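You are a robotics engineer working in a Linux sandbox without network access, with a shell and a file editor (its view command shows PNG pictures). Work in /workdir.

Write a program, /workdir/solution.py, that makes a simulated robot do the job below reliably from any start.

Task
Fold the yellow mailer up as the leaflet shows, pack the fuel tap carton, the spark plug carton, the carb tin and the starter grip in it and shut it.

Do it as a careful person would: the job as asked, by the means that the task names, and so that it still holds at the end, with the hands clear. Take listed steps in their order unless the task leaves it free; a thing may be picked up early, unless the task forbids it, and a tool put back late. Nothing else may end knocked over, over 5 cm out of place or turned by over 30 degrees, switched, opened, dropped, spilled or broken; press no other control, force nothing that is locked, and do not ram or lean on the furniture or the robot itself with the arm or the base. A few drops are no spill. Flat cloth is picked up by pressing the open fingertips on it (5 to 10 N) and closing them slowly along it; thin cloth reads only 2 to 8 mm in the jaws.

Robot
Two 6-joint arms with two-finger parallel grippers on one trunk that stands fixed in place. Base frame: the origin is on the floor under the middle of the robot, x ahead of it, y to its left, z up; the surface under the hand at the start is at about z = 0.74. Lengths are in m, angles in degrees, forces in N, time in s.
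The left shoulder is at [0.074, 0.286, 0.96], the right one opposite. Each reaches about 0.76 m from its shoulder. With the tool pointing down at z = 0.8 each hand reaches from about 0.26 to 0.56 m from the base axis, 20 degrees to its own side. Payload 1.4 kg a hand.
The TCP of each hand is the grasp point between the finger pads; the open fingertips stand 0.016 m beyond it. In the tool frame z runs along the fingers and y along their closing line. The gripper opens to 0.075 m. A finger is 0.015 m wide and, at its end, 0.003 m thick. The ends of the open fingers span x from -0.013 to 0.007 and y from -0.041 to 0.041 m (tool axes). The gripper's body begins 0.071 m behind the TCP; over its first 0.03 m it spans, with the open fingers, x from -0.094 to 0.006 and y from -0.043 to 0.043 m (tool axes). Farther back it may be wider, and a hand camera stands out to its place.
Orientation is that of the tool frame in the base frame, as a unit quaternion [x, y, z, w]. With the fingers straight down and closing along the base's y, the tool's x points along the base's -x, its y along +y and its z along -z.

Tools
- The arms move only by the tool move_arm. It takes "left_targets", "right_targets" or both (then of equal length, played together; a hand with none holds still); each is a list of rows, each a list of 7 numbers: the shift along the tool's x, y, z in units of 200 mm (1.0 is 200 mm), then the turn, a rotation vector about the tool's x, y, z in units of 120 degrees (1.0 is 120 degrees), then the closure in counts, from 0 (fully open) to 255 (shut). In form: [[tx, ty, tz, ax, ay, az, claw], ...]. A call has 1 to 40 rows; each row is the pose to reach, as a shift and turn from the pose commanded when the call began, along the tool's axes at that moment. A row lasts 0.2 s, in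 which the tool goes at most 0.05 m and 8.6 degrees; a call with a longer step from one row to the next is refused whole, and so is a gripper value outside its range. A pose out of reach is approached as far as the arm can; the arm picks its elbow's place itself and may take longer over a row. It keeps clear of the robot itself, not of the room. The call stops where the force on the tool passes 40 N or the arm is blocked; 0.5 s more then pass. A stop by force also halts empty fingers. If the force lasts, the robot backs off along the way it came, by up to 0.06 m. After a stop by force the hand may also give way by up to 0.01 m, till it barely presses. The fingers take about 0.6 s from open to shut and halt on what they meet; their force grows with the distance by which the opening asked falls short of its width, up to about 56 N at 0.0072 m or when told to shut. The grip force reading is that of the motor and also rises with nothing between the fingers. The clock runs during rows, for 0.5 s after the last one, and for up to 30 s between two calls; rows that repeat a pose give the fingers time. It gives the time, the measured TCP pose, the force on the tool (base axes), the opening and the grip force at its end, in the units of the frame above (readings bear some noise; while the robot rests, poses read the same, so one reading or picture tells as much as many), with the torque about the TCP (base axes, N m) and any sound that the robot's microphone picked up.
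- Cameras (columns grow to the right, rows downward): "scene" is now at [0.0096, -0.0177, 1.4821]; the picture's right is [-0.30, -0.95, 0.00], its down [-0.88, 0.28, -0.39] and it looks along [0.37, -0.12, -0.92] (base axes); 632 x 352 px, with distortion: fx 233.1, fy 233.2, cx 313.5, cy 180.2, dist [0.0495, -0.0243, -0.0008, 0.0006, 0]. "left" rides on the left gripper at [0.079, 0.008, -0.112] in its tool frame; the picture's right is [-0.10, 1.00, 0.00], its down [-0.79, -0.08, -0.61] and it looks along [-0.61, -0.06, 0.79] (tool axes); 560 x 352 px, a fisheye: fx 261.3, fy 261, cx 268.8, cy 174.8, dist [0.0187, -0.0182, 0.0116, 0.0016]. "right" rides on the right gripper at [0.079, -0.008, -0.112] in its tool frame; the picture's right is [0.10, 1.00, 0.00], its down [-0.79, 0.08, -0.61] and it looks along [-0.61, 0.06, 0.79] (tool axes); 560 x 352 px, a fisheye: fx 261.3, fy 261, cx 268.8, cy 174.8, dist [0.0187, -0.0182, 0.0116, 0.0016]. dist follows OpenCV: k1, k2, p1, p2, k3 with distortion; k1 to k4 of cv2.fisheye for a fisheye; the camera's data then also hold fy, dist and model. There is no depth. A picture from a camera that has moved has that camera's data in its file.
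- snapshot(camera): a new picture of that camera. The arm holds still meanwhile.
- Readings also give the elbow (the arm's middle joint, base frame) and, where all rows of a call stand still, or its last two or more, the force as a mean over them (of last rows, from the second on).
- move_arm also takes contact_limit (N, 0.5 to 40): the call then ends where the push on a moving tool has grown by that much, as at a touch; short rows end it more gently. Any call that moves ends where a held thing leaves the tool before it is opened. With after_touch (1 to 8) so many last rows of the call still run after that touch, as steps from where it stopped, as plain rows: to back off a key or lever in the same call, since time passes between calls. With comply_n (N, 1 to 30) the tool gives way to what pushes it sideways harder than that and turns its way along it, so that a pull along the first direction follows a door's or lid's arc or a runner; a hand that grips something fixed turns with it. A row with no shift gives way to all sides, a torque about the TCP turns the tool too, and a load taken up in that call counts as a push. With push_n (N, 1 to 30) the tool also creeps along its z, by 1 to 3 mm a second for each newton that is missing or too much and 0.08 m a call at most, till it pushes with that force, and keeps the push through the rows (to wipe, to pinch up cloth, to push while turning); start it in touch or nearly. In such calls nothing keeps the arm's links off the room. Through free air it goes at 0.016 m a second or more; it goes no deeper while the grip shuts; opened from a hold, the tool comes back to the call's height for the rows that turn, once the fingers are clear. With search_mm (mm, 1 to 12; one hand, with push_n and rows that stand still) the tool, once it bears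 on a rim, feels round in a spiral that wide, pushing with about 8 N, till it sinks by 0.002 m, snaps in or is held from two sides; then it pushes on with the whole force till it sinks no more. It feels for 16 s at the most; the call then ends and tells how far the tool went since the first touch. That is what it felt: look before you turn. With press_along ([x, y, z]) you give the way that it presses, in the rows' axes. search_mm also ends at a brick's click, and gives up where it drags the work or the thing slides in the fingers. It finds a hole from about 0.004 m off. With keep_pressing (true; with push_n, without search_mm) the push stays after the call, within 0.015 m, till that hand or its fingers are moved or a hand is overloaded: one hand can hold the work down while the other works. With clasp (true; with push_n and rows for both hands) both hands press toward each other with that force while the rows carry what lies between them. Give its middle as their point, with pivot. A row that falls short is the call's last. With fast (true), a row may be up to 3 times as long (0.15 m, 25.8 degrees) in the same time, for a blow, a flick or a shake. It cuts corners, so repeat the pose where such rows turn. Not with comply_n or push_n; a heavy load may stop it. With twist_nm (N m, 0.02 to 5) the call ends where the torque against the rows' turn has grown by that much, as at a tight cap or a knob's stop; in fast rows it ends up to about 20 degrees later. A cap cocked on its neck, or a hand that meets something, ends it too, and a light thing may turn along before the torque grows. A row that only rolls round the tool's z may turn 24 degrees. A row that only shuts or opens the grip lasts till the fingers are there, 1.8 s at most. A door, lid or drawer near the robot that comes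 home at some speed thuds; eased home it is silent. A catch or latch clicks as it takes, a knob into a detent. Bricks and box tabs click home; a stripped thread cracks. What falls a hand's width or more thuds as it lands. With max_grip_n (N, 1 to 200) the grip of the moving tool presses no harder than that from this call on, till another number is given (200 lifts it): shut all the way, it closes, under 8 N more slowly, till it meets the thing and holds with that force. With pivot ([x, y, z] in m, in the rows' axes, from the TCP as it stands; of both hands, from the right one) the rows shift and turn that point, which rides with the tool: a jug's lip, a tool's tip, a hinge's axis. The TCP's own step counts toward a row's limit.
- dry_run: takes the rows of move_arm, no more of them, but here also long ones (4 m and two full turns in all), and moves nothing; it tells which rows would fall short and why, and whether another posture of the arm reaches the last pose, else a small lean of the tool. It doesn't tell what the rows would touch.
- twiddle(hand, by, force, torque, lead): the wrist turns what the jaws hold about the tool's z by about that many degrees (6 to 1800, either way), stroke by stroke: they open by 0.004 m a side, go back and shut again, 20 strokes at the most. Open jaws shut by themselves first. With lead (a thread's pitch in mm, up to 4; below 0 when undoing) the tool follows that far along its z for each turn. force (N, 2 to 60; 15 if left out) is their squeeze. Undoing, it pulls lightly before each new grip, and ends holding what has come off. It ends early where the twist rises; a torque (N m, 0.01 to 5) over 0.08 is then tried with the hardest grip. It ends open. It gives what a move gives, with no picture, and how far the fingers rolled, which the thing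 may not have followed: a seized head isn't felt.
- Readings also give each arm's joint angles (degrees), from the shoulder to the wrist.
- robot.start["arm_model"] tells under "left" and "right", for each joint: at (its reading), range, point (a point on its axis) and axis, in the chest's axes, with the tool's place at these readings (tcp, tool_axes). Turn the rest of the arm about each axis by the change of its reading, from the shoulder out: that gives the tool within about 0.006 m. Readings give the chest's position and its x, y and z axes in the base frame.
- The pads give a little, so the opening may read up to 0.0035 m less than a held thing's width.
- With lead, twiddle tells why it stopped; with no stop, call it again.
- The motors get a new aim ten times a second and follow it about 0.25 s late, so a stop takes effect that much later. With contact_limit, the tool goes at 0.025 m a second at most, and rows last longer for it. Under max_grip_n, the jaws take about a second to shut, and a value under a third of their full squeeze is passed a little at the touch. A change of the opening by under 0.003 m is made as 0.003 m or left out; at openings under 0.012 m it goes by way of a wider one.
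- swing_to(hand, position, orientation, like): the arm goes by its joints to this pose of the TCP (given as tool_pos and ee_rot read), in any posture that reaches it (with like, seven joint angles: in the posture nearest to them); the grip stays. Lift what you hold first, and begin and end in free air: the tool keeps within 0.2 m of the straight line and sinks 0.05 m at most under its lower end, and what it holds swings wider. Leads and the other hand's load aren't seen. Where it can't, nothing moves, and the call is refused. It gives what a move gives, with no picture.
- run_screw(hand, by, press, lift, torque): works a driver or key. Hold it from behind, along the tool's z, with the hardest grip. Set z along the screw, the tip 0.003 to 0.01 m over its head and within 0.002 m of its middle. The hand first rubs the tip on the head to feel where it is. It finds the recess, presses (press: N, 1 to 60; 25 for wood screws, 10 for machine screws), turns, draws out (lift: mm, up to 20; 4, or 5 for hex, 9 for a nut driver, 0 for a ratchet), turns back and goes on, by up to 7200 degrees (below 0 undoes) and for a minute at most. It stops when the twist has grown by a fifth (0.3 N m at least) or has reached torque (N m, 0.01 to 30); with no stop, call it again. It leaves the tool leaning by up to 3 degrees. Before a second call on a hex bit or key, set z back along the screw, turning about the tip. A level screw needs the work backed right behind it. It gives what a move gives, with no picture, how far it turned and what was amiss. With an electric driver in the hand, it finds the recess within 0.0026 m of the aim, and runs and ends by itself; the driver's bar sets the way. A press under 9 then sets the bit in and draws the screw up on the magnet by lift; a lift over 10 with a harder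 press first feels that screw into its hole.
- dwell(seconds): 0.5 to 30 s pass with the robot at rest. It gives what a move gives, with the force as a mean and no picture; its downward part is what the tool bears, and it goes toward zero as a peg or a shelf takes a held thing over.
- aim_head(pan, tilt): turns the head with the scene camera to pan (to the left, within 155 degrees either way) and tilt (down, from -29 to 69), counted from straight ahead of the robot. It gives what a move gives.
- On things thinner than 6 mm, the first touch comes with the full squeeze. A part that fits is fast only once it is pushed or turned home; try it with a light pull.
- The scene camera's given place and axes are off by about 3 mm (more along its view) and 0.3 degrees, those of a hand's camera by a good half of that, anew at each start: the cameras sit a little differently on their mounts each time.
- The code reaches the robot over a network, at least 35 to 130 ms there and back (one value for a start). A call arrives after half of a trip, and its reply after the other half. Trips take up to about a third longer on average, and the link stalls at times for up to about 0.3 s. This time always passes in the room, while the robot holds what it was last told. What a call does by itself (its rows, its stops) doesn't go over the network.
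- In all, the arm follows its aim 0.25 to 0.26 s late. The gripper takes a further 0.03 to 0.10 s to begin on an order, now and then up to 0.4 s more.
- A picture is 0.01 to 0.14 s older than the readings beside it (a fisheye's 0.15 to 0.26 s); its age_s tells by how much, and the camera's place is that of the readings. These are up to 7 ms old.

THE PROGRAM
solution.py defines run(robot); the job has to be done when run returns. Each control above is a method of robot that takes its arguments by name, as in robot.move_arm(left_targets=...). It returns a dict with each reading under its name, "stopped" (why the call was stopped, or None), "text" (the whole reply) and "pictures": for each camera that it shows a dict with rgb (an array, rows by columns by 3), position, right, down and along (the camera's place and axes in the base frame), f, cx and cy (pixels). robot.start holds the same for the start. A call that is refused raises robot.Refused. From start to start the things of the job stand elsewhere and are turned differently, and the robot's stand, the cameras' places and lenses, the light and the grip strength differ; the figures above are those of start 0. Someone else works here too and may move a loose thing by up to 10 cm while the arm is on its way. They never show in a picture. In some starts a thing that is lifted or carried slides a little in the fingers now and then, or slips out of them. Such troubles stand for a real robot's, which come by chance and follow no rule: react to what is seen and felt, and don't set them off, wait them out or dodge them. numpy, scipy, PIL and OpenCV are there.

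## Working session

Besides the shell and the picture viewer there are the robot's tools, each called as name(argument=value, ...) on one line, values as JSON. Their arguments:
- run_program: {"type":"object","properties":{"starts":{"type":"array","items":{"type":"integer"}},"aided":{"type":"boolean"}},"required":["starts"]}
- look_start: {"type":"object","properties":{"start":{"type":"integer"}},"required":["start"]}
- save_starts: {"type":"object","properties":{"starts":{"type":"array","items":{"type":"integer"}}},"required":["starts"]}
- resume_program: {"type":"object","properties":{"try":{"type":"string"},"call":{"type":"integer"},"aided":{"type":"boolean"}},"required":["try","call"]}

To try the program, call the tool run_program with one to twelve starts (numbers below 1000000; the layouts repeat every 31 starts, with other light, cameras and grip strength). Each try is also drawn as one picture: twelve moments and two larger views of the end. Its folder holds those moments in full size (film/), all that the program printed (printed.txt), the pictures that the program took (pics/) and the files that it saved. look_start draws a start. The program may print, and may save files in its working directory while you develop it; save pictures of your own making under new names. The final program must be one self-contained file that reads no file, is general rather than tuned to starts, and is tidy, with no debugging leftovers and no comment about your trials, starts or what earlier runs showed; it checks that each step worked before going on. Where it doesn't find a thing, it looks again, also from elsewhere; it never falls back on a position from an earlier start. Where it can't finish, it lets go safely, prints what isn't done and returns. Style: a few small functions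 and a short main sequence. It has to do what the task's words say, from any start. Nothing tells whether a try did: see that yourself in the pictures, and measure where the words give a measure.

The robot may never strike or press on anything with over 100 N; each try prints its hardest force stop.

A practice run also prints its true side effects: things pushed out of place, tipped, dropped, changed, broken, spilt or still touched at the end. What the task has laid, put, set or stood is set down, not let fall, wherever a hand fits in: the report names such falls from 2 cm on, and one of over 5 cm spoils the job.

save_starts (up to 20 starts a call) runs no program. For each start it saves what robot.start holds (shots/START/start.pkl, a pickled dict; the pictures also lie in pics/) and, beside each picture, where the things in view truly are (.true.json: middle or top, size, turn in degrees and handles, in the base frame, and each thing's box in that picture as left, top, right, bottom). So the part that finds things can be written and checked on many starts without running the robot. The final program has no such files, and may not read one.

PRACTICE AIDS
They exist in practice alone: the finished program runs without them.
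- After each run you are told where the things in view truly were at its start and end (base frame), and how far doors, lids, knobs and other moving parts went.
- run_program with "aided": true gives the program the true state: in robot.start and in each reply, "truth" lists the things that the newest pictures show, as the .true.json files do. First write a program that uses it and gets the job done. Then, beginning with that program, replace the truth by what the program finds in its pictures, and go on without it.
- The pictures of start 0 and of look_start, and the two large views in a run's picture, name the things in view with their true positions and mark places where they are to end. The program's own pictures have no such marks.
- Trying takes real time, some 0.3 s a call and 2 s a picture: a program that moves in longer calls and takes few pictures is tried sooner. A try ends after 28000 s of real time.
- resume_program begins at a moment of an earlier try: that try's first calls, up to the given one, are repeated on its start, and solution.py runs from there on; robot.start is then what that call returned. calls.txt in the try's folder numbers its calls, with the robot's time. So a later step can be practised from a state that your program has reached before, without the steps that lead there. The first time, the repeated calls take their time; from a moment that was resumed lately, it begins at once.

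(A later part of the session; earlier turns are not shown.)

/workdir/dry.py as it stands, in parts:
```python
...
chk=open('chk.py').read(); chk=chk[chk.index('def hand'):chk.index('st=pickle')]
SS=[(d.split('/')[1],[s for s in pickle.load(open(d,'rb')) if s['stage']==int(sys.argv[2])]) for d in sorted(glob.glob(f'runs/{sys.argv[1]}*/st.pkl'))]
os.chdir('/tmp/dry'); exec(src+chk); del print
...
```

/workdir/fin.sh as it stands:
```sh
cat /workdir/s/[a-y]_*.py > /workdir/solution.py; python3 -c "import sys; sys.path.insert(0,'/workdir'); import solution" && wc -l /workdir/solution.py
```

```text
start 1010: the program ran to its end; ended at 1307 s after 621 calls; force stops 0; side effects: none; picture: runs/087_start1010/film.png
truly, at the start (base frame, m): yellow mailer middle [0.379, 0.102, 0.741], turned -97.0 degrees; fuel tap carton middle [0.335, -0.251, 0.751], turned 32.0 degrees; yellow mailer inside top [0.383, 0.102, 0.743], turned -97.0 degrees; spark plug carton middle [0.579, 0.363, 0.751], turned -179.0 degrees; carb tin middle [0.546, -0.262, 0.749], turned -96.0 degrees; starter grip middle [0.655, 0.29, 0.749], turned 64.0 degrees; yellow mailer right inner wall middle [0.355, -0.106, 0.741], turned to 0.0 degrees (shut 90.0, open 0.0); yellow mailer right wall top middle [0.359, -0.072, 0.741], turned to 0.0 degrees (shut 90.0, open 0.0); yellow mailer right outer wall middle [0.363, -0.037, 0.741], turned to 0.0 degrees (shut 90.0, open 0.0); yellow mailer right front ear middle [0.267, -0.02, 0.741], turned to -0.0 degrees (shut 90.0, open 0.0); yellow mailer front wall middle [0.282, 0.114, 0.741], turned to 0.0 degrees (shut 90.0, open 0.0); yellow mailer left front ear middle [0.299, 0.247, 0.741], turned to -0.0 degrees (shut 90.0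, open 0.0); yellow mailer right back ear middle [0.459, -0.043, 0.741], turned to 0.0 degrees (shut 90.0, open 0.0); yellow mailer left outer wall middle [0.396, 0.241, 0.741], turned to 0.0 degrees (shut 90.0, open 0.0); yellow mailer left wall top middle [0.4, 0.276, 0.741], turned to 0.0 degrees (shut 90.0, open 0.0); yellow mailer left inner wall middle [0.404, 0.31, 0.741], turned to 0.0 degrees (shut 90.0, open 0.0)
truly, at the end (base frame, m): yellow mailer left wall top middle [0.412, 0.105, 0.805], turned to 81.3 degrees (shut 90.0, open 0.0); yellow mailer right wall top middle [0.418, -0.106, 0.805], turned to 84.8 degrees (shut 90.0, open 0.0); yellow mailer left lid wing middle [0.412, 0.095, 0.779], turned to 94.6 degrees (shut 90.0, open 0.0); yellow mailer left outer wall middle [0.412, 0.108, 0.773], turned to 89.6 degrees (shut 90.0, open 0.0); yellow mailer left inner wall middle [0.412, 0.101, 0.774], turned to 98.0 degrees (shut 90.0, open 0.0); yellow mailer right outer wall middle [0.419, -0.109, 0.773], turned to 89.6 degrees (shut 90.0, open 0.0); yellow mailer right lid wing middle [0.418, -0.094, 0.779], turned to 97.3 degrees (shut 90.0, open 0.0); yellow mailer right inner wall middle [0.418, -0.102, 0.774], turned to 94.5 degrees (shut 90.0, open 0.0); yellow mailer lid middle [0.416, 0.0, 0.802], turned to 91.0 degrees (shut 90.0, open 0.0); yellow mailer back wall middle [0.481, 0.002, 0.773], turned to 91.1 degrees (shut 90.0, open 0.0); yellow mailer front wall middle [0.348, -0.003, 0.773], turned to 89.3 degrees (shut 90.0, open 0.0); mailer leaflet middle [0.754, -0.343, 0.873], turned -101.0 degrees
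truly, parts that move: yellow mailer right inner wall turns from 90 (shut) to 0 (open) degrees: 0 at the start, 0 to 111.2 on the way, 94.5 at the end; yellow mailer right wall top turns from 90 (shut) to 0 (open) degrees: 0 at the start, -0.7 to 99.2 on the way, 84.8 at the end; yellow mailer right outer wall turns from 90 (shut) to 0 (open) degrees: 0 at the start, 0 to 90.8 on the way, 89.6 at the end; yellow mailer right front ear turns from 90 (shut) to 0 (open) degrees: -0 at the start, -0 to 172 on the way, 89.6 at the end; yellow mailer front wall turns from 90 (shut) to 0 (open) degrees: 0 at the start, 0 to 92.1 on the way, 89.3 at the end; yellow mailer left front ear turns from 90 (shut) to 0 (open) degrees: -0 at the start, -0 to 168.7 on the way, 89.6 at the end; yellow mailer right back ear turns from 90 (shut) to 0 (open) degrees: 0 at the start, -27.5 to 153.8 on the way, 89.6 at the end; yellow mailer left outer wall turns from 90 (shut) to 0 (open) degrees: 0 at the start, -7.5 to 90.5 on the way, 89.6 at the end
the carb tin slipped out of the fingers
The mailer is folded, packed and shut.

start 1013: the program ran to its end; ended at 1193 s after 546 calls; force stops 0; side effects: none; picture: runs/087_start1013/film.png
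truly, at the start (base frame, m): yellow mailer middle [0.403, -0.139, 0.741], turned -80.0 degrees; fuel tap carton middle [0.324, -0.492, 0.751], turned 114.0 degrees; yellow mailer inside top [0.407, -0.138, 0.743], turned -80.0 degrees; spark plug carton middle [0.497, 0.282, 0.751], turned -159.0 degrees; carb tin middle [0.407, -0.448, 0.749], turned -174.0 degrees; starter grip middle [0.604, 0.124, 0.749], turned 77.0 degrees; yellow mailer right front ear middle [0.331, -0.288, 0.741], turned to -0.0 degrees (shut 90.0, open 0.0); yellow mailer right inner wall middle [0.439, -0.345, 0.741], turned to 0.0 degrees (shut 90.0, open 0.0); yellow mailer right wall top middle [0.434, -0.311, 0.741], turned to 0.0 degrees (shut 90.0, open 0.0); yellow mailer right outer wall middle [0.427, -0.277, 0.741], turned to 0.0 degrees (shut 90.0, open 0.0); yellow mailer front wall middle [0.307, -0.156, 0.741], turned to 0.0 degrees (shut 90.0, open 0.0); yellow mailer right back ear middle [0.522, -0.255, 0.741], turned to 0.0 degrees (shut 90.0, open 0.0); yellow mailer back wall middle [0.5, -0.122, 0.741], turned to -0.0 degrees (shut 90.0, open 0.0); yellow mailer right lid wing middle [0.617, -0.224, 0.741], turned to 0.0 degrees (shut 90.0, open 0.0); yellow mailer left front ear middle [0.285, -0.023, 0.741], turned to -0.0 degrees (shut 90.0, open 0.0); yellow mailer left inner wall middle [0.367, 0.067, 0.741], turned to 0.0 degrees (shut 90.0, open 0.0)
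truly, at the end (base frame, m): yellow mailer right wall top middle [0.418, -0.11, 0.805], turned to 83.2 degrees (shut 90.0, open 0.0); yellow mailer left wall top middle [0.417, 0.1, 0.805], turned to 84.2 degrees (shut 90.0, open 0.0); yellow mailer right outer wall middle [0.418, -0.113, 0.773], turned to 89.6 degrees (shut 90.0, open 0.0); yellow mailer right lid wing middle [0.417, -0.098, 0.779], turned to 98.1 degrees (shut 90.0, open 0.0); yellow mailer right inner wall middle [0.418, -0.106, 0.774], turned to 96.1 degrees (shut 90.0, open 0.0); yellow mailer left outer wall middle [0.417, 0.104, 0.773], turned to 89.6 degrees (shut 90.0, open 0.0); yellow mailer left lid wing middle [0.417, 0.089, 0.779], turned to 97.4 degrees (shut 90.0, open 0.0); yellow mailer left inner wall middle [0.417, 0.097, 0.774], turned to 95.1 degrees (shut 90.0, open 0.0); yellow mailer lid middle [0.418, -0.005, 0.802], turned to 91.0 degrees (shut 90.0, open 0.0); yellow mailer back wall middle [0.483, -0.005, 0.773], turned to 91.0 degrees (shut 90.0, open 0.0); yellow mailer front wall middle [0.351, -0.005, 0.773], turned to 89.3 degrees (shut 90.0, open 0.0)
truly, parts that move: yellow mailer right front ear turns from 90 (shut) to 0 (open) degrees: -0 at the start, -0 to 171.4 on the way, 89.6 at the end; yellow mailer right inner wall turns from 90 (shut) to 0 (open) degrees: 0 at the start, 0 to 110.7 on the way, 96.1 at the end; yellow mailer right wall top turns from 90 (shut) to 0 (open) degrees: 0 at the start, -0.8 to 99 on the way, 83.2 at the end; yellow mailer right outer wall turns from 90 (shut) to 0 (open) degrees: 0 at the start, 0 to 90.8 on the way, 89.6 at the end; yellow mailer front wall turns from 90 (shut) to 0 (open) degrees: 0 at the start, 0 to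 92 on the way, 89.3 at the end; yellow mailer right back ear turns from 90 (shut) to 0 (open) degrees: 0 at the start, -27.8 to 157.1 on the way, 89.6 at the end; yellow mailer back wall turns from 90 (shut) to 0 (open) degrees: -0 at the start, -2.8 to 147.6 on the way, 91 at the end; yellow mailer right lid wing turns from 90 (shut) to 0 (open) degrees: 0 at the start, 0 to 171.7 on the way, 98.1 at the end
The mailer is folded, packed and shut.

start 1016: the program ran to its end; ended at 1238 s after 572 calls; force stops 0; side effects: none; picture: runs/087_start1016/film.png
truly, at the start (base frame, m): yellow mailer middle [0.288, -0.054, 0.741], turned -78.0 degrees; fuel tap carton middle [0.296, -0.425, 0.751], turned -106.0 degrees; yellow mailer inside top [0.292, -0.053, 0.743], turned -78.0 degrees; spark plug carton middle [0.269, 0.253, 0.751], turned -153.0 degrees; carb tin middle [0.379, -0.378, 0.749], turned -65.0 degrees; starter grip middle [0.528, 0.183, 0.749], turned -21.0 degrees; yellow mailer right wall top middle [0.323, -0.225, 0.741], turned to 0.0 degrees (shut 90.0, open 0.0); yellow mailer right inner wall middle [0.33, -0.259, 0.741], turned to 0.0 degrees (shut 90.0, open 0.0); yellow mailer left outer wall middle [0.259, 0.083, 0.741], turned to 0.0 degrees (shut 90.0, open 0.0); yellow mailer right outer wall middle [0.316, -0.191, 0.741], turned to 0.0 degrees (shut 90.0, open 0.0); yellow mailer right back ear middle [0.41, -0.166, 0.741], turned to 0.0 degrees (shut 90.0, open 0.0); yellow mailer left wall top middle [0.252, 0.117, 0.741], turned to 0.0 degrees (shut 90.0, open 0.0); yellow mailer left back ear middle [0.355, 0.098, 0.741], turned to 0.0 degrees (shut 90.0, open 0.0); yellow mailer left front ear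 middle [0.166, 0.058, 0.741], turned to -0.0 degrees (shut 90.0, open 0.0); yellow mailer left inner wall middle [0.245, 0.151, 0.741], turned to 0.0 degrees (shut 90.0, open 0.0); yellow mailer back wall middle [0.384, -0.034, 0.741], turned to -0.0 degrees (shut 90.0, open 0.0)
truly, at the end (base frame, m): yellow mailer right wall top middle [0.415, -0.087, 0.805], turned to 84.4 degrees (shut 90.0, open 0.0); yellow mailer left wall top middle [0.415, 0.123, 0.805], turned to 82.6 degrees (shut 90.0, open 0.0); yellow mailer right outer wall middle [0.415, -0.091, 0.773], turned to 89.6 degrees (shut 90.0, open 0.0); yellow mailer right lid wing middle [0.415, -0.076, 0.779], turned to 98.2 degrees (shut 90.0, open 0.0); yellow mailer left outer wall middle [0.415, 0.126, 0.773], turned to 89.6 degrees (shut 90.0, open 0.0); yellow mailer left lid wing middle [0.415, 0.111, 0.779], turned to 97.9 degrees (shut 90.0, open 0.0); yellow mailer right inner wall middle [0.415, -0.084, 0.774], turned to 94.9 degrees (shut 90.0, open 0.0); yellow mailer left inner wall middle [0.415, 0.119, 0.774], turned to 96.7 degrees (shut 90.0, open 0.0); yellow mailer lid middle [0.415, 0.018, 0.802], turned to 91.1 degrees (shut 90.0, open 0.0); yellow mailer back wall middle [0.481, 0.018, 0.773], turned to 91.0 degrees (shut 90.0, open 0.0); yellow mailer front wall middle [0.348, 0.018, 0.773], turned to 89.4 degrees (shut 90.0, open 0.0); mailer leaflet middle [0.624, -0.443, 0.873], turned -99.0 degrees
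truly, parts that move: yellow mailer right wall top turns from 90 (shut) to 0 (open) degrees: 0 at the start, -0.8 to 99 on the way, 84.4 at the end; yellow mailer right inner wall turns from 90 (shut) to 0 (open) degrees: 0 at the start, 0 to 109.4 on the way, 94.9 at the end; yellow mailer left outer wall turns from 90 (shut) to 0 (open) degrees: 0 at the start, -3.5 to 90.5 on the way, 89.6 at the end; yellow mailer right outer wall turns from 90 (shut) to 0 (open) degrees: 0 at the start, 0 to 90.7 on the way, 89.6 at the end; yellow mailer right back ear turns from 90 (shut) to 0 (open) degrees: 0 at the start, -28 to 157.1 on the way, 89.6 at the end; yellow mailer left wall top turns from 90 (shut) to 0 (open) degrees: 0 at the start, -0.2 to 99.3 on the way, 82.6 at the end; yellow mailer left back ear turns from 90 (shut) to 0 (open) degrees: 0 at the start, -30.3 to 155.6 on the way, 89.6 at the end; yellow mailer left front ear turns from 90 (shut) to 0 (open) degrees: -0 at the start, -0 to 168.7 on the way, 89.6 at the end
The mailer is folded, packed and shut.

start 1019: the program ran to its end; ended at 1230 s after 592 calls; force stops 0; side effects: none; picture: runs/087_start1019/film.png
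truly, at the start (base frame, m): yellow mailer middle [0.357, 0.074, 0.741], turned -101.0 degrees; fuel tap carton middle [0.308, -0.282, 0.751], turned 5.0 degrees; yellow mailer inside top [0.361, 0.074, 0.743], turned -101.0 degrees; spark plug carton middle [0.429, 0.371, 0.751], turned -117.0 degrees; carb tin middle [0.457, -0.177, 0.749], turned -3.0 degrees; starter grip middle [0.579, 0.314, 0.749], turned -97.0 degrees; yellow mailer right wall top middle [0.323, -0.097, 0.741], turned to 0.0 degrees (shut 90.0, open 0.0); yellow mailer right outer wall middle [0.33, -0.063, 0.741], turned to 0.0 degrees (shut 90.0, open 0.0); yellow mailer right inner wall middle [0.316, -0.131, 0.741], turned to 0.0 degrees (shut 90.0, open 0.0); yellow mailer right back ear middle [0.426, -0.077, 0.741], turned to 0.0 degrees (shut 90.0, open 0.0); yellow mailer right front ear middle [0.236, -0.039, 0.741], turned to -0.0 degrees (shut 90.0, open 0.0); yellow mailer left front ear middle [0.289, 0.226, 0.741], turned to -0.0 degrees (shut 90.0, open 0.0); yellow mailer front wall middle [0.261, 0.094, 0.741], turned to 0.0 degrees (shut 90.0, open 0.0); yellow mailer back wall middle [0.454, 0.055, 0.741], turned to -0.0 degrees (shut 90.0, open 0.0); yellow mailer right lid wing middle [0.526, -0.082, 0.741], turned to 0.0 degrees (shut 90.0, open 0.0); yellow mailer left outer wall middle [0.385, 0.212, 0.741], turned to 0.0 degrees (shut 90.0, open 0.0)
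truly, at the end (base frame, m): yellow mailer left wall top middle [0.407, 0.093, 0.805], turned to 82.2 degrees (shut 90.0, open 0.0); yellow mailer right wall top middle [0.421, -0.116, 0.805], turned to 82.7 degrees (shut 90.0, open 0.0); yellow mailer left outer wall middle [0.407, 0.097, 0.773], turned to 89.6 degrees (shut 90.0, open 0.0); yellow mailer left lid wing middle [0.407, 0.082, 0.779], turned to 98.0 degrees (shut 90.0, open 0.0); yellow mailer left inner wall middle [0.407, 0.09, 0.774], turned to 97.1 degrees (shut 90.0, open 0.0); yellow mailer right outer wall middle [0.421, -0.12, 0.773], turned to 89.6 degrees (shut 90.0, open 0.0); yellow mailer right lid wing middle [0.419, -0.106, 0.779], turned to 95.5 degrees (shut 90.0, open 0.0); yellow mailer right inner wall middle [0.42, -0.113, 0.774], turned to 96.6 degrees (shut 90.0, open 0.0); yellow mailer lid middle [0.414, -0.011, 0.802], turned to 90.9 degrees (shut 90.0, open 0.0); yellow mailer back wall middle [0.479, -0.007, 0.773], turned to 91.1 degrees (shut 90.0, open 0.0); yellow mailer front wall middle [0.347, -0.016, 0.773], turned to 89.2 degrees (shut 90.0, open 0.0); mailer leaflet middle [0.709, -0.247, 0.873], turned -106.0 degrees
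truly, parts that move: yellow mailer right wall top turns from 90 (shut) to 0 (open) degrees: 0 at the start, -0.7 to 98.9 on the way, 82.7 at the end; yellow mailer right outer wall turns from 90 (shut) to 0 (open) degrees: 0 at the start, 0 to 90.8 on the way, 89.6 at the end; yellow mailer right inner wall turns from 90 (shut) to 0 (open) degrees: 0 at the start, 0 to 110.7 on the way, 96.6 at the end; yellow mailer right back ear turns from 90 (shut) to 0 (open) degrees: 0 at the start, -22.3 to 153.4 on the way, 89.6 at the end; yellow mailer right front ear turns from 90 (shut) to 0 (open) degrees: -0 at the start, -0 to 172 on the way, 89.6 at the end; yellow mailer left front ear turns from 90 (shut) to 0 (open) degrees: -0 at the start, -0 to 169.7 on the way, 89.6 at the end; yellow mailer front wall turns from 90 (shut) to 0 (open) degrees: 0 at the start, 0 to 92.1 on the way, 89.2 at the end; yellow mailer back wall turns from 90 (shut) to 0 (open) degrees: -0 at the start, -3.6 to 145.6 on the way, 91.1 at the end
The mailer is folded, packed and shut.

start 1022: the program ran to its end; ended at 1217 s after 592 calls; force stops 0; side effects: none; picture: runs/087_start1022/film.png
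truly, at the start (base frame, m): yellow mailer middle [0.287, 0.043, 0.741], turned -88.0 degrees; fuel tap carton middle [0.488, -0.164, 0.751], turned 13.0 degrees; yellow mailer inside top [0.291, 0.043, 0.743], turned -88.0 degrees; spark plug carton middle [0.279, 0.38, 0.751], turned -49.0 degrees; carb tin middle [0.425, -0.287, 0.749], turned -100.0 degrees; starter grip middle [0.52, 0.256, 0.749], turned 153.0 degrees; yellow mailer right outer wall middle [0.293, -0.097, 0.741], turned to 0.0 degrees (shut 90.0, open 0.0); yellow mailer right wall top middle [0.294, -0.131, 0.741], turned to 0.0 degrees (shut 90.0, open 0.0); yellow mailer right front ear middle [0.196, -0.095, 0.741], turned to -0.0 degrees (shut 90.0, open 0.0); yellow mailer left wall top middle [0.28, 0.218, 0.741], turned to 0.0 degrees (shut 90.0, open 0.0); yellow mailer left inner wall middle [0.279, 0.252, 0.741], turned to 0.0 degrees (shut 90.0, open 0.0); yellow mailer left outer wall middle [0.281, 0.183, 0.741], turned to 0.0 degrees (shut 90.0, open 0.0); yellow mailer left back ear middle [0.378, 0.182, 0.741], turned to 0.0 degrees (shut 90.0, open 0.0); yellow mailer right inner wall middle [0.296, -0.166, 0.741], turned to 0.0 degrees (shut 90.0, open 0.0); yellow mailer right back ear middle [0.389, -0.087, 0.741], turned to 0.0 degrees (shut 90.0, open 0.0); yellow mailer front wall middle [0.189, 0.039, 0.741], turned to 0.0 degrees (shut 90.0, open 0.0)
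truly, at the end (base frame, m): yellow mailer left wall top middle [0.413, 0.172, 0.805], turned to 82.9 degrees (shut 90.0, open 0.0); yellow mailer right wall top middle [0.418, -0.038, 0.805], turned to 83.7 degrees (shut 90.0, open 0.0); yellow mailer left outer wall middle [0.413, 0.175, 0.773], turned to 89.6 degrees (shut 90.0, open 0.0); yellow mailer left lid wing middle [0.413, 0.161, 0.779], turned to 97.4 degrees (shut 90.0, open 0.0); yellow mailer left inner wall middle [0.413, 0.168, 0.774], turned to 96.4 degrees (shut 90.0, open 0.0); yellow mailer right lid wing middle [0.417, -0.028, 0.779], turned to 95.9 degrees (shut 90.0, open 0.0); yellow mailer right outer wall middle [0.418, -0.041, 0.773], turned to 89.6 degrees (shut 90.0, open 0.0); yellow mailer right inner wall middle [0.418, -0.034, 0.774], turned to 95.6 degrees (shut 90.0, open 0.0); yellow mailer lid middle [0.416, 0.067, 0.802], turned to 90.9 degrees (shut 90.0, open 0.0); yellow mailer back wall middle [0.481, 0.068, 0.773], turned to 91.1 degrees (shut 90.0, open 0.0); yellow mailer front wall middle [0.349, 0.065, 0.773], turned to 89.3 degrees (shut 90.0, open 0.0); mailer leaflet middle [0.688, -0.32, 0.873], turned -87.0 degrees
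truly, parts that move: yellow mailer right outer wall turns from 90 (shut) to 0 (open) degrees: 0 at the start, 0 to 90.7 on the way, 89.6 at the end; yellow mailer right wall top turns from 90 (shut) to 0 (open) degrees: 0 at the start, -0.7 to 99 on the way, 83.7 at the end; yellow mailer right front ear turns from 90 (shut) to 0 (open) degrees: -0 at the start, -0 to 171.6 on the way, 89.6 at the end; yellow mailer left wall top turns from 90 (shut) to 0 (open) degrees: 0 at the start, -0.2 to 99.2 on the way, 82.9 at the end; yellow mailer left inner wall turns from 90 (shut) to 0 (open) degrees: 0 at the start, 0 to 111 on the way, 96.4 at the end; yellow mailer left outer wall turns from 90 (shut) to 0 (open) degrees: 0 at the start, -6.7 to 90.5 on the way, 89.6 at the end; yellow mailer left back ear turns from 90 (shut) to 0 (open) degrees: 0 at the start, -24.5 to 155.9 on the way, 89.6 at the end; yellow mailer right inner wall turns from 90 (shut) to 0 (open) degrees: 0 at the start, 0 to 111.1 on the way, 95.6 at the end
the carb tin is not in sight
The mailer is folded, packed and shut.

start 1025: the program ran to its end; ended at 1222 s after 579 calls; force stops 0; side effects: none; picture: runs/087_start1025/film.png
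truly, at the start (base frame, m): yellow mailer middle [0.373, -0.084, 0.741], turned -84.0 degrees; fuel tap carton middle [0.281, -0.361, 0.751], turned 70.0 degrees; yellow mailer inside top [0.377, -0.084, 0.743], turned -84.0 degrees; spark plug carton middle [0.504, 0.267, 0.751], turned 80.0 degrees; carb tin middle [0.51, -0.311, 0.749], turned -6.0 degrees; starter grip middle [0.5, 0.134, 0.749], turned -55.0 degrees; yellow mailer left wall top middle [0.354, 0.09, 0.741], turned to 0.0 degrees (shut 90.0, open 0.0); yellow mailer right front ear middle [0.292, -0.229, 0.741], turned to -0.0 degrees (shut 90.0, open 0.0); yellow mailer left inner wall middle [0.351, 0.124, 0.741], turned to 0.0 degrees (shut 90.0, open 0.0); yellow mailer left outer wall middle [0.358, 0.055, 0.741], turned to 0.0 degrees (shut 90.0, open 0.0); yellow mailer left front ear middle [0.262, 0.039, 0.741], turned to -0.0 degrees (shut 90.0, open 0.0); yellow mailer right outer wall middle [0.389, -0.223, 0.741], turned to 0.0 degrees (shut 90.0, open 0.0); yellow mailer right wall top middle [0.392, -0.258, 0.741], turned to 0.0 degrees (shut 90.0, open 0.0); yellow mailer right inner wall middle [0.396, -0.292, 0.741], turned to 0.0 degrees (shut 90.0, open 0.0); yellow mailer left back ear middle [0.455, 0.06, 0.741], turned to 0.0 degrees (shut 90.0, open 0.0); yellow mailer front wall middle [0.276, -0.095, 0.741], turned to 0.0 degrees (shut 90.0, open 0.0)
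truly, at the end (base frame, m): yellow mailer left wall top middle [0.408, 0.102, 0.805], turned to 82.1 degrees (shut 90.0, open 0.0); yellow mailer right wall top middle [0.416, -0.108, 0.805], turned to 83.2 degrees (shut 90.0, open 0.0); yellow mailer left outer wall middle [0.408, 0.105, 0.773], turned to 89.6 degrees (shut 90.0, open 0.0); yellow mailer left lid wing middle [0.409, 0.09, 0.779], turned to 98.6 degrees (shut 90.0, open 0.0); yellow mailer right outer wall middle [0.416, -0.112, 0.773], turned to 89.6 degrees (shut 90.0, open 0.0); yellow mailer right lid wing middle [0.415, -0.097, 0.779], turned to 98.1 degrees (shut 90.0, open 0.0); yellow mailer left inner wall middle [0.408, 0.098, 0.774], turned to 97.2 degrees (shut 90.0, open 0.0); yellow mailer right inner wall middle [0.416, -0.105, 0.774], turned to 96.1 degrees (shut 90.0, open 0.0); yellow mailer lid middle [0.413, -0.003, 0.802], turned to 91.1 degrees (shut 90.0, open 0.0); yellow mailer back wall middle [0.478, -0.001, 0.773], turned to 90.9 degrees (shut 90.0, open 0.0); yellow mailer front wall middle [0.345, -0.006, 0.773], turned to 89.4 degrees (shut 90.0, open 0.0); mailer leaflet middle [0.693, -0.466, 0.873], turned -100.0 degrees
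truly, parts that move: yellow mailer left wall top turns from 90 (shut) to 0 (open) degrees: 0 at the start, -0.2 to 99.2 on the way, 82.1 at the end; yellow mailer right front ear turns from 90 (shut) to 0 (open) degrees: -0 at the start, -0 to 170.5 on the way, 89.6 at the end; yellow mailer left inner wall turns from 90 (shut) to 0 (open) degrees: 0 at the start, 0 to 108.8 on the way, 97.2 at the end; yellow mailer left outer wall turns from 90 (shut) to 0 (open) degrees: 0 at the start, -6.7 to 90.5 on the way, 89.6 at the end; yellow mailer left front ear turns from 90 (shut) to 0 (open) degrees: -0 at the start, -0 to 168.7 on the way, 89.6 at the end; yellow mailer right outer wall turns from 90 (shut) to 0 (open) degrees: 0 at the start, 0 to 90.7 on the way, 89.6 at the end; yellow mailer right wall top turns from 90 (shut) to 0 (open) degrees: 0 at the start, -0.8 to 99.2 on the way, 83.2 at the end; yellow mailer right inner wall turns from 90 (shut) to 0 (open) degrees: 0 at the start, 0 to 111.3 on the way, 96.1 at the end
The mailer is folded, packed and shut.

start 1028: the program ran to its end; ended at 1219 s after 573 calls; force stops 0; side effects: none; picture: runs/087_start1028/film.png
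truly, at the start (base frame, m): yellow mailer middle [0.297, 0.094, 0.741], turned -101.0 degrees; fuel tap carton middle [0.252, -0.302, 0.751], turned 158.0 degrees; yellow mailer inside top [0.301, 0.094, 0.743], turned -101.0 degrees; spark plug carton middle [0.359, 0.439, 0.751], turned -131.0 degrees; carb tin middle [0.369, -0.168, 0.749], turned -179.0 degrees; starter grip middle [0.533, 0.257, 0.749], turned 24.0 degrees; yellow mailer right outer wall middle [0.27, -0.043, 0.741], turned to 0.0 degrees (shut 90.0, open 0.0); yellow mailer right wall top middle [0.264, -0.077, 0.741], turned to 0.0 degrees (shut 90.0, open 0.0); yellow mailer right inner wall middle [0.257, -0.111, 0.741], turned to 0.0 degrees (shut 90.0, open 0.0); yellow mailer right front ear middle [0.176, -0.02, 0.741], turned to -0.0 degrees (shut 90.0, open 0.0); yellow mailer right back ear middle [0.366, -0.056, 0.741], turned to 0.0 degrees (shut 90.0, open 0.0); yellow mailer front wall middle [0.201, 0.113, 0.741], turned to 0.0 degrees (shut 90.0, open 0.0); yellow mailer back wall middle [0.393, 0.076, 0.741], turned to -0.0 degrees (shut 90.0, open 0.0); yellow mailer left outer wall middle [0.323, 0.232, 0.741], turned to 0.0 degrees (shut 90.0, open 0.0); yellow mailer left wall top middle [0.33, 0.266, 0.741], turned to 0.0 degrees (shut 90.0, open 0.0); yellow mailer right lid wing middle [0.466, -0.061, 0.741], turned to 0.0 degrees (shut 90.0, open 0.0)
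truly, at the end (base frame, m): yellow mailer left wall top middle [0.403, 0.099, 0.805], turned to 82.4 degrees (shut 90.0, open 0.0); yellow mailer right wall top middle [0.412, -0.111, 0.805], turned to 83.7 degrees (shut 90.0, open 0.0); yellow mailer left outer wall middle [0.403, 0.102, 0.773], turned to 89.6 degrees (shut 90.0, open 0.0); yellow mailer left lid wing middle [0.403, 0.088, 0.779], turned to 95.5 degrees (shut 90.0, open 0.0); yellow mailer left inner wall middle [0.403, 0.095, 0.774], turned to 96.9 degrees (shut 90.0, open 0.0); yellow mailer right outer wall middle [0.412, -0.115, 0.773], turned to 89.6 degrees (shut 90.0, open 0.0); yellow mailer right lid wing middle [0.411, -0.101, 0.779], turned to 95.8 degrees (shut 90.0, open 0.0); yellow mailer right inner wall middle [0.411, -0.107, 0.774], turned to 95.6 degrees (shut 90.0, open 0.0); yellow mailer lid middle [0.408, -0.006, 0.802], turned to 90.9 degrees (shut 90.0, open 0.0); yellow mailer back wall middle [0.473, -0.004, 0.773], turned to 91.1 degrees (shut 90.0, open 0.0); yellow mailer front wall middle [0.341, -0.009, 0.773], turned to 89.3 degrees (shut 90.0, open 0.0); mailer leaflet middle [0.759, -0.238, 0.873], turned -90.0 degrees
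truly, parts that move: yellow mailer right outer wall turns from 90 (shut) to 0 (open) degrees: 0 at the start, -0.1 to 90.8 on the way, 89.6 at the end; yellow mailer right wall top turns from 90 (shut) to 0 (open) degrees: 0 at the start, -0.7 to 99.1 on the way, 83.7 at the end; yellow mailer right inner wall turns from 90 (shut) to 0 (open) degrees: 0 at the start, 0 to 109.9 on the way, 95.6 at the end; yellow mailer right front ear turns from 90 (shut) to 0 (open) degrees: -0 at the start, -0 to 171.8 on the way, 89.6 at the end; yellow mailer right back ear turns from 90 (shut) to 0 (open) degrees: 0 at the start, -25.7 to 152.7 on the way, 89.6 at the end; yellow mailer front wall turns from 90 (shut) to 0 (open) degrees: 0 at the start, 0 to 92 on the way, 89.3 at the end; yellow mailer back wall turns from 90 (shut) to 0 (open) degrees: -0 at the start, -5.1 to 146.7 on the way, 91.1 at the end; yellow mailer left outer wall turns from 90 (shut) to 0 (open) degrees: 0 at the start, -6 to 90.5 on the way, 89.6 at the end
The mailer is folded, packed and shut.
```

```bash
cd /workdir; cp solution.py sol_087.py
cat > inside.py <<'E'
"inside.py RUN: for each try, the box before shutting and at the end, from the scene camera"
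import glob,sys,json,cv2,numpy as np
tiles=[]
for d in sorted(glob.glob(f'runs/{sys.argv[1]}*')):
    F=sorted(glob.glob(d+'/pics/*_scene.png'),key=lambda f:int(f.split('/')[-1].split('_')[0]))
    col=[]
    for f in (F[-2],F[-1]):
        im=cv2.imread(f)[110:250,235:385]; col.append(cv2.resize(im,None,fx=1.7,fy=1.7,interpolation=cv2.INTER_CUBIC))
    t=np.vstack(col); cv2.putText(t,d.split('start')[1],(4,18),0,0.6,(255,255,255),2); tiles.append(t)
n=(len(tiles)+1)//2
tiles+=[0*tiles[0]]*(2*n-len(tiles))
cv2.imwrite('v/a.png',np.vstack([np.hstack(tiles[:n]),np.hstack(tiles[n:])]))
E
python3 inside.py 087; ls runs/087_start1022/pics | grep png | tail -75 | tr '\n' ' '; grep -n snapshot runs/087_start1022/calls.txt | sed -n '95,135p' | cut -c1-70 | tr '\n' '|'
```

```text
340_right.png 373_scene.png 374_left.png 375_right.png 377_scene.png 378_left.png 379_right.png 389_scene.png 390_left.png 391_right.png 399_scene.png 400_left.png 407_scene.png 408_left.png 409_right.png 433_scene.png 434_left.png 435_right.png 437_scene.png 438_left.png 439_right.png 446_scene.png 447_left.png 448_right.png 451_right.png 465_right.png 468_scene.png 469_left.png 470_right.png 473_right.png 487_right.png 490_scene.png 491_left.png 492_right.png 495_scene.png 496_left.png 497_right.png 500_scene.png 501_left.png 502_right.png 505_scene.png 506_left.png 507_right.png 512_scene.png 513_left.png 514_right.png 517_left.png 531_left.png 534_scene.png 535_left.png 536_right.png 539_left.png 553_left.png 556_scene.png 557_left.png 558_right.png 566_scene.png 567_left.png 568_right.png 576_scene.png 577_left.png 578_right.png 582_scene.png 583_left.png 591_scene.png 592_left.png 593_right.png 597_scene.png 598_right.png 606_scene.png 607_left.png 608_right.png 628_scene.png 629_left.png 630_right.png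 372:372 772.0 s snapshot|373:373 772.1 s snapshot|396:396 821.7 s snapshot|397:397 821.8 s snapshot|398:398 821.9 s snapshot|400:400 823.3 s snapshot|401:401 823.4 s snapshot|402:402 823.5 s snapshot|409:409 842.5 s snapshot|410:410 842.5 s snapshot|411:411 842.6 s snapshot|414:414 846.4 s snapshot|428:428 869.7 s snapshot|431:431 873.5 s snapshot|432:432 873.5 s snapshot|433:433 873.6 s snapshot|436:436 877.1 s snapshot|450:450 899.4 s snapshot|453:453 905.1 s snapshot|454:454 905.2 s snapshot|455:455 905.2 s snapshot|458:458 908.5 s snapshot|459:459 908.6 s snapshot|460:460 908.6 s snapshot|463:463 911.9 s snapshot|464:464 912.0 s snapshot|465:465 912.0 s snapshot|468:468 916.3 s snapshot|469:469 916.4 s snapshot|470:470 916.4 s snapshot|475:475 926.5 s snapshot|476:476 926.6 s snapshot|477:477 926.6 s snapshot|480:480 930.1 s snapshot|494:494 953.6 s snapshot|497:497 957.5 s snapshot|498:498 957.6 s snapshot|499:499 957.6 s snapshot|502:502 961.2 s snapshot|516:516 984.8 s snapshot|519:519 988.6 s snapshot|
```

View /workdir/v/a.png

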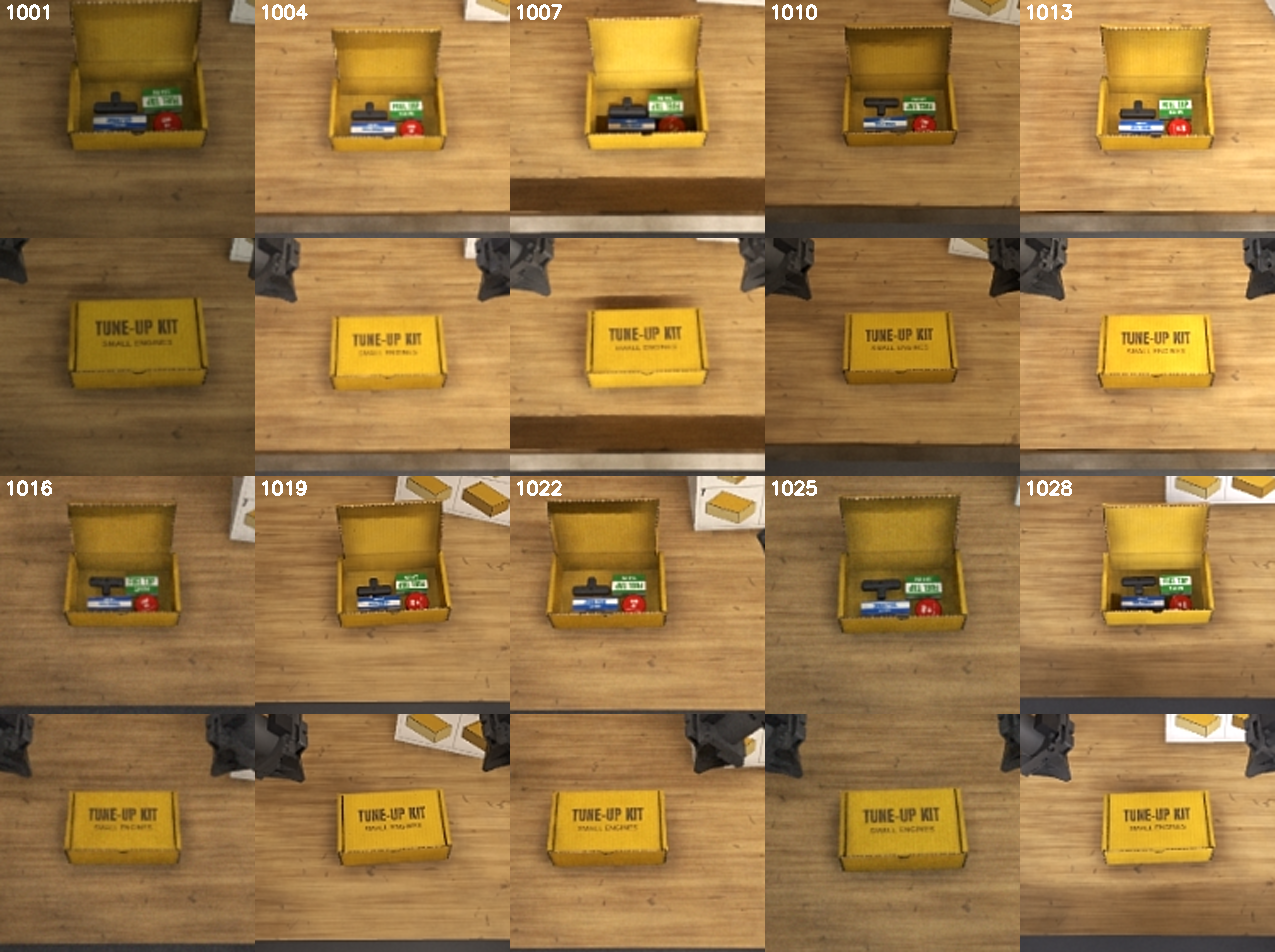

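```bash
cd /workdir && cmp solution.py sol_087.py && wc -l s/*.py
```

```text
   86 s/a_geom.py
  137 s/b_arm.py
   44 s/c_box.py
  238 s/d_eye.py
  188 s/e_rig.py
  193 s/f_items.py
  275 s/g_flat.py
  236 s/h_walls.py
  144 s/i_shut.py
   78 s/j_main.py
  130 s/z_dev.py
 1749 total
```

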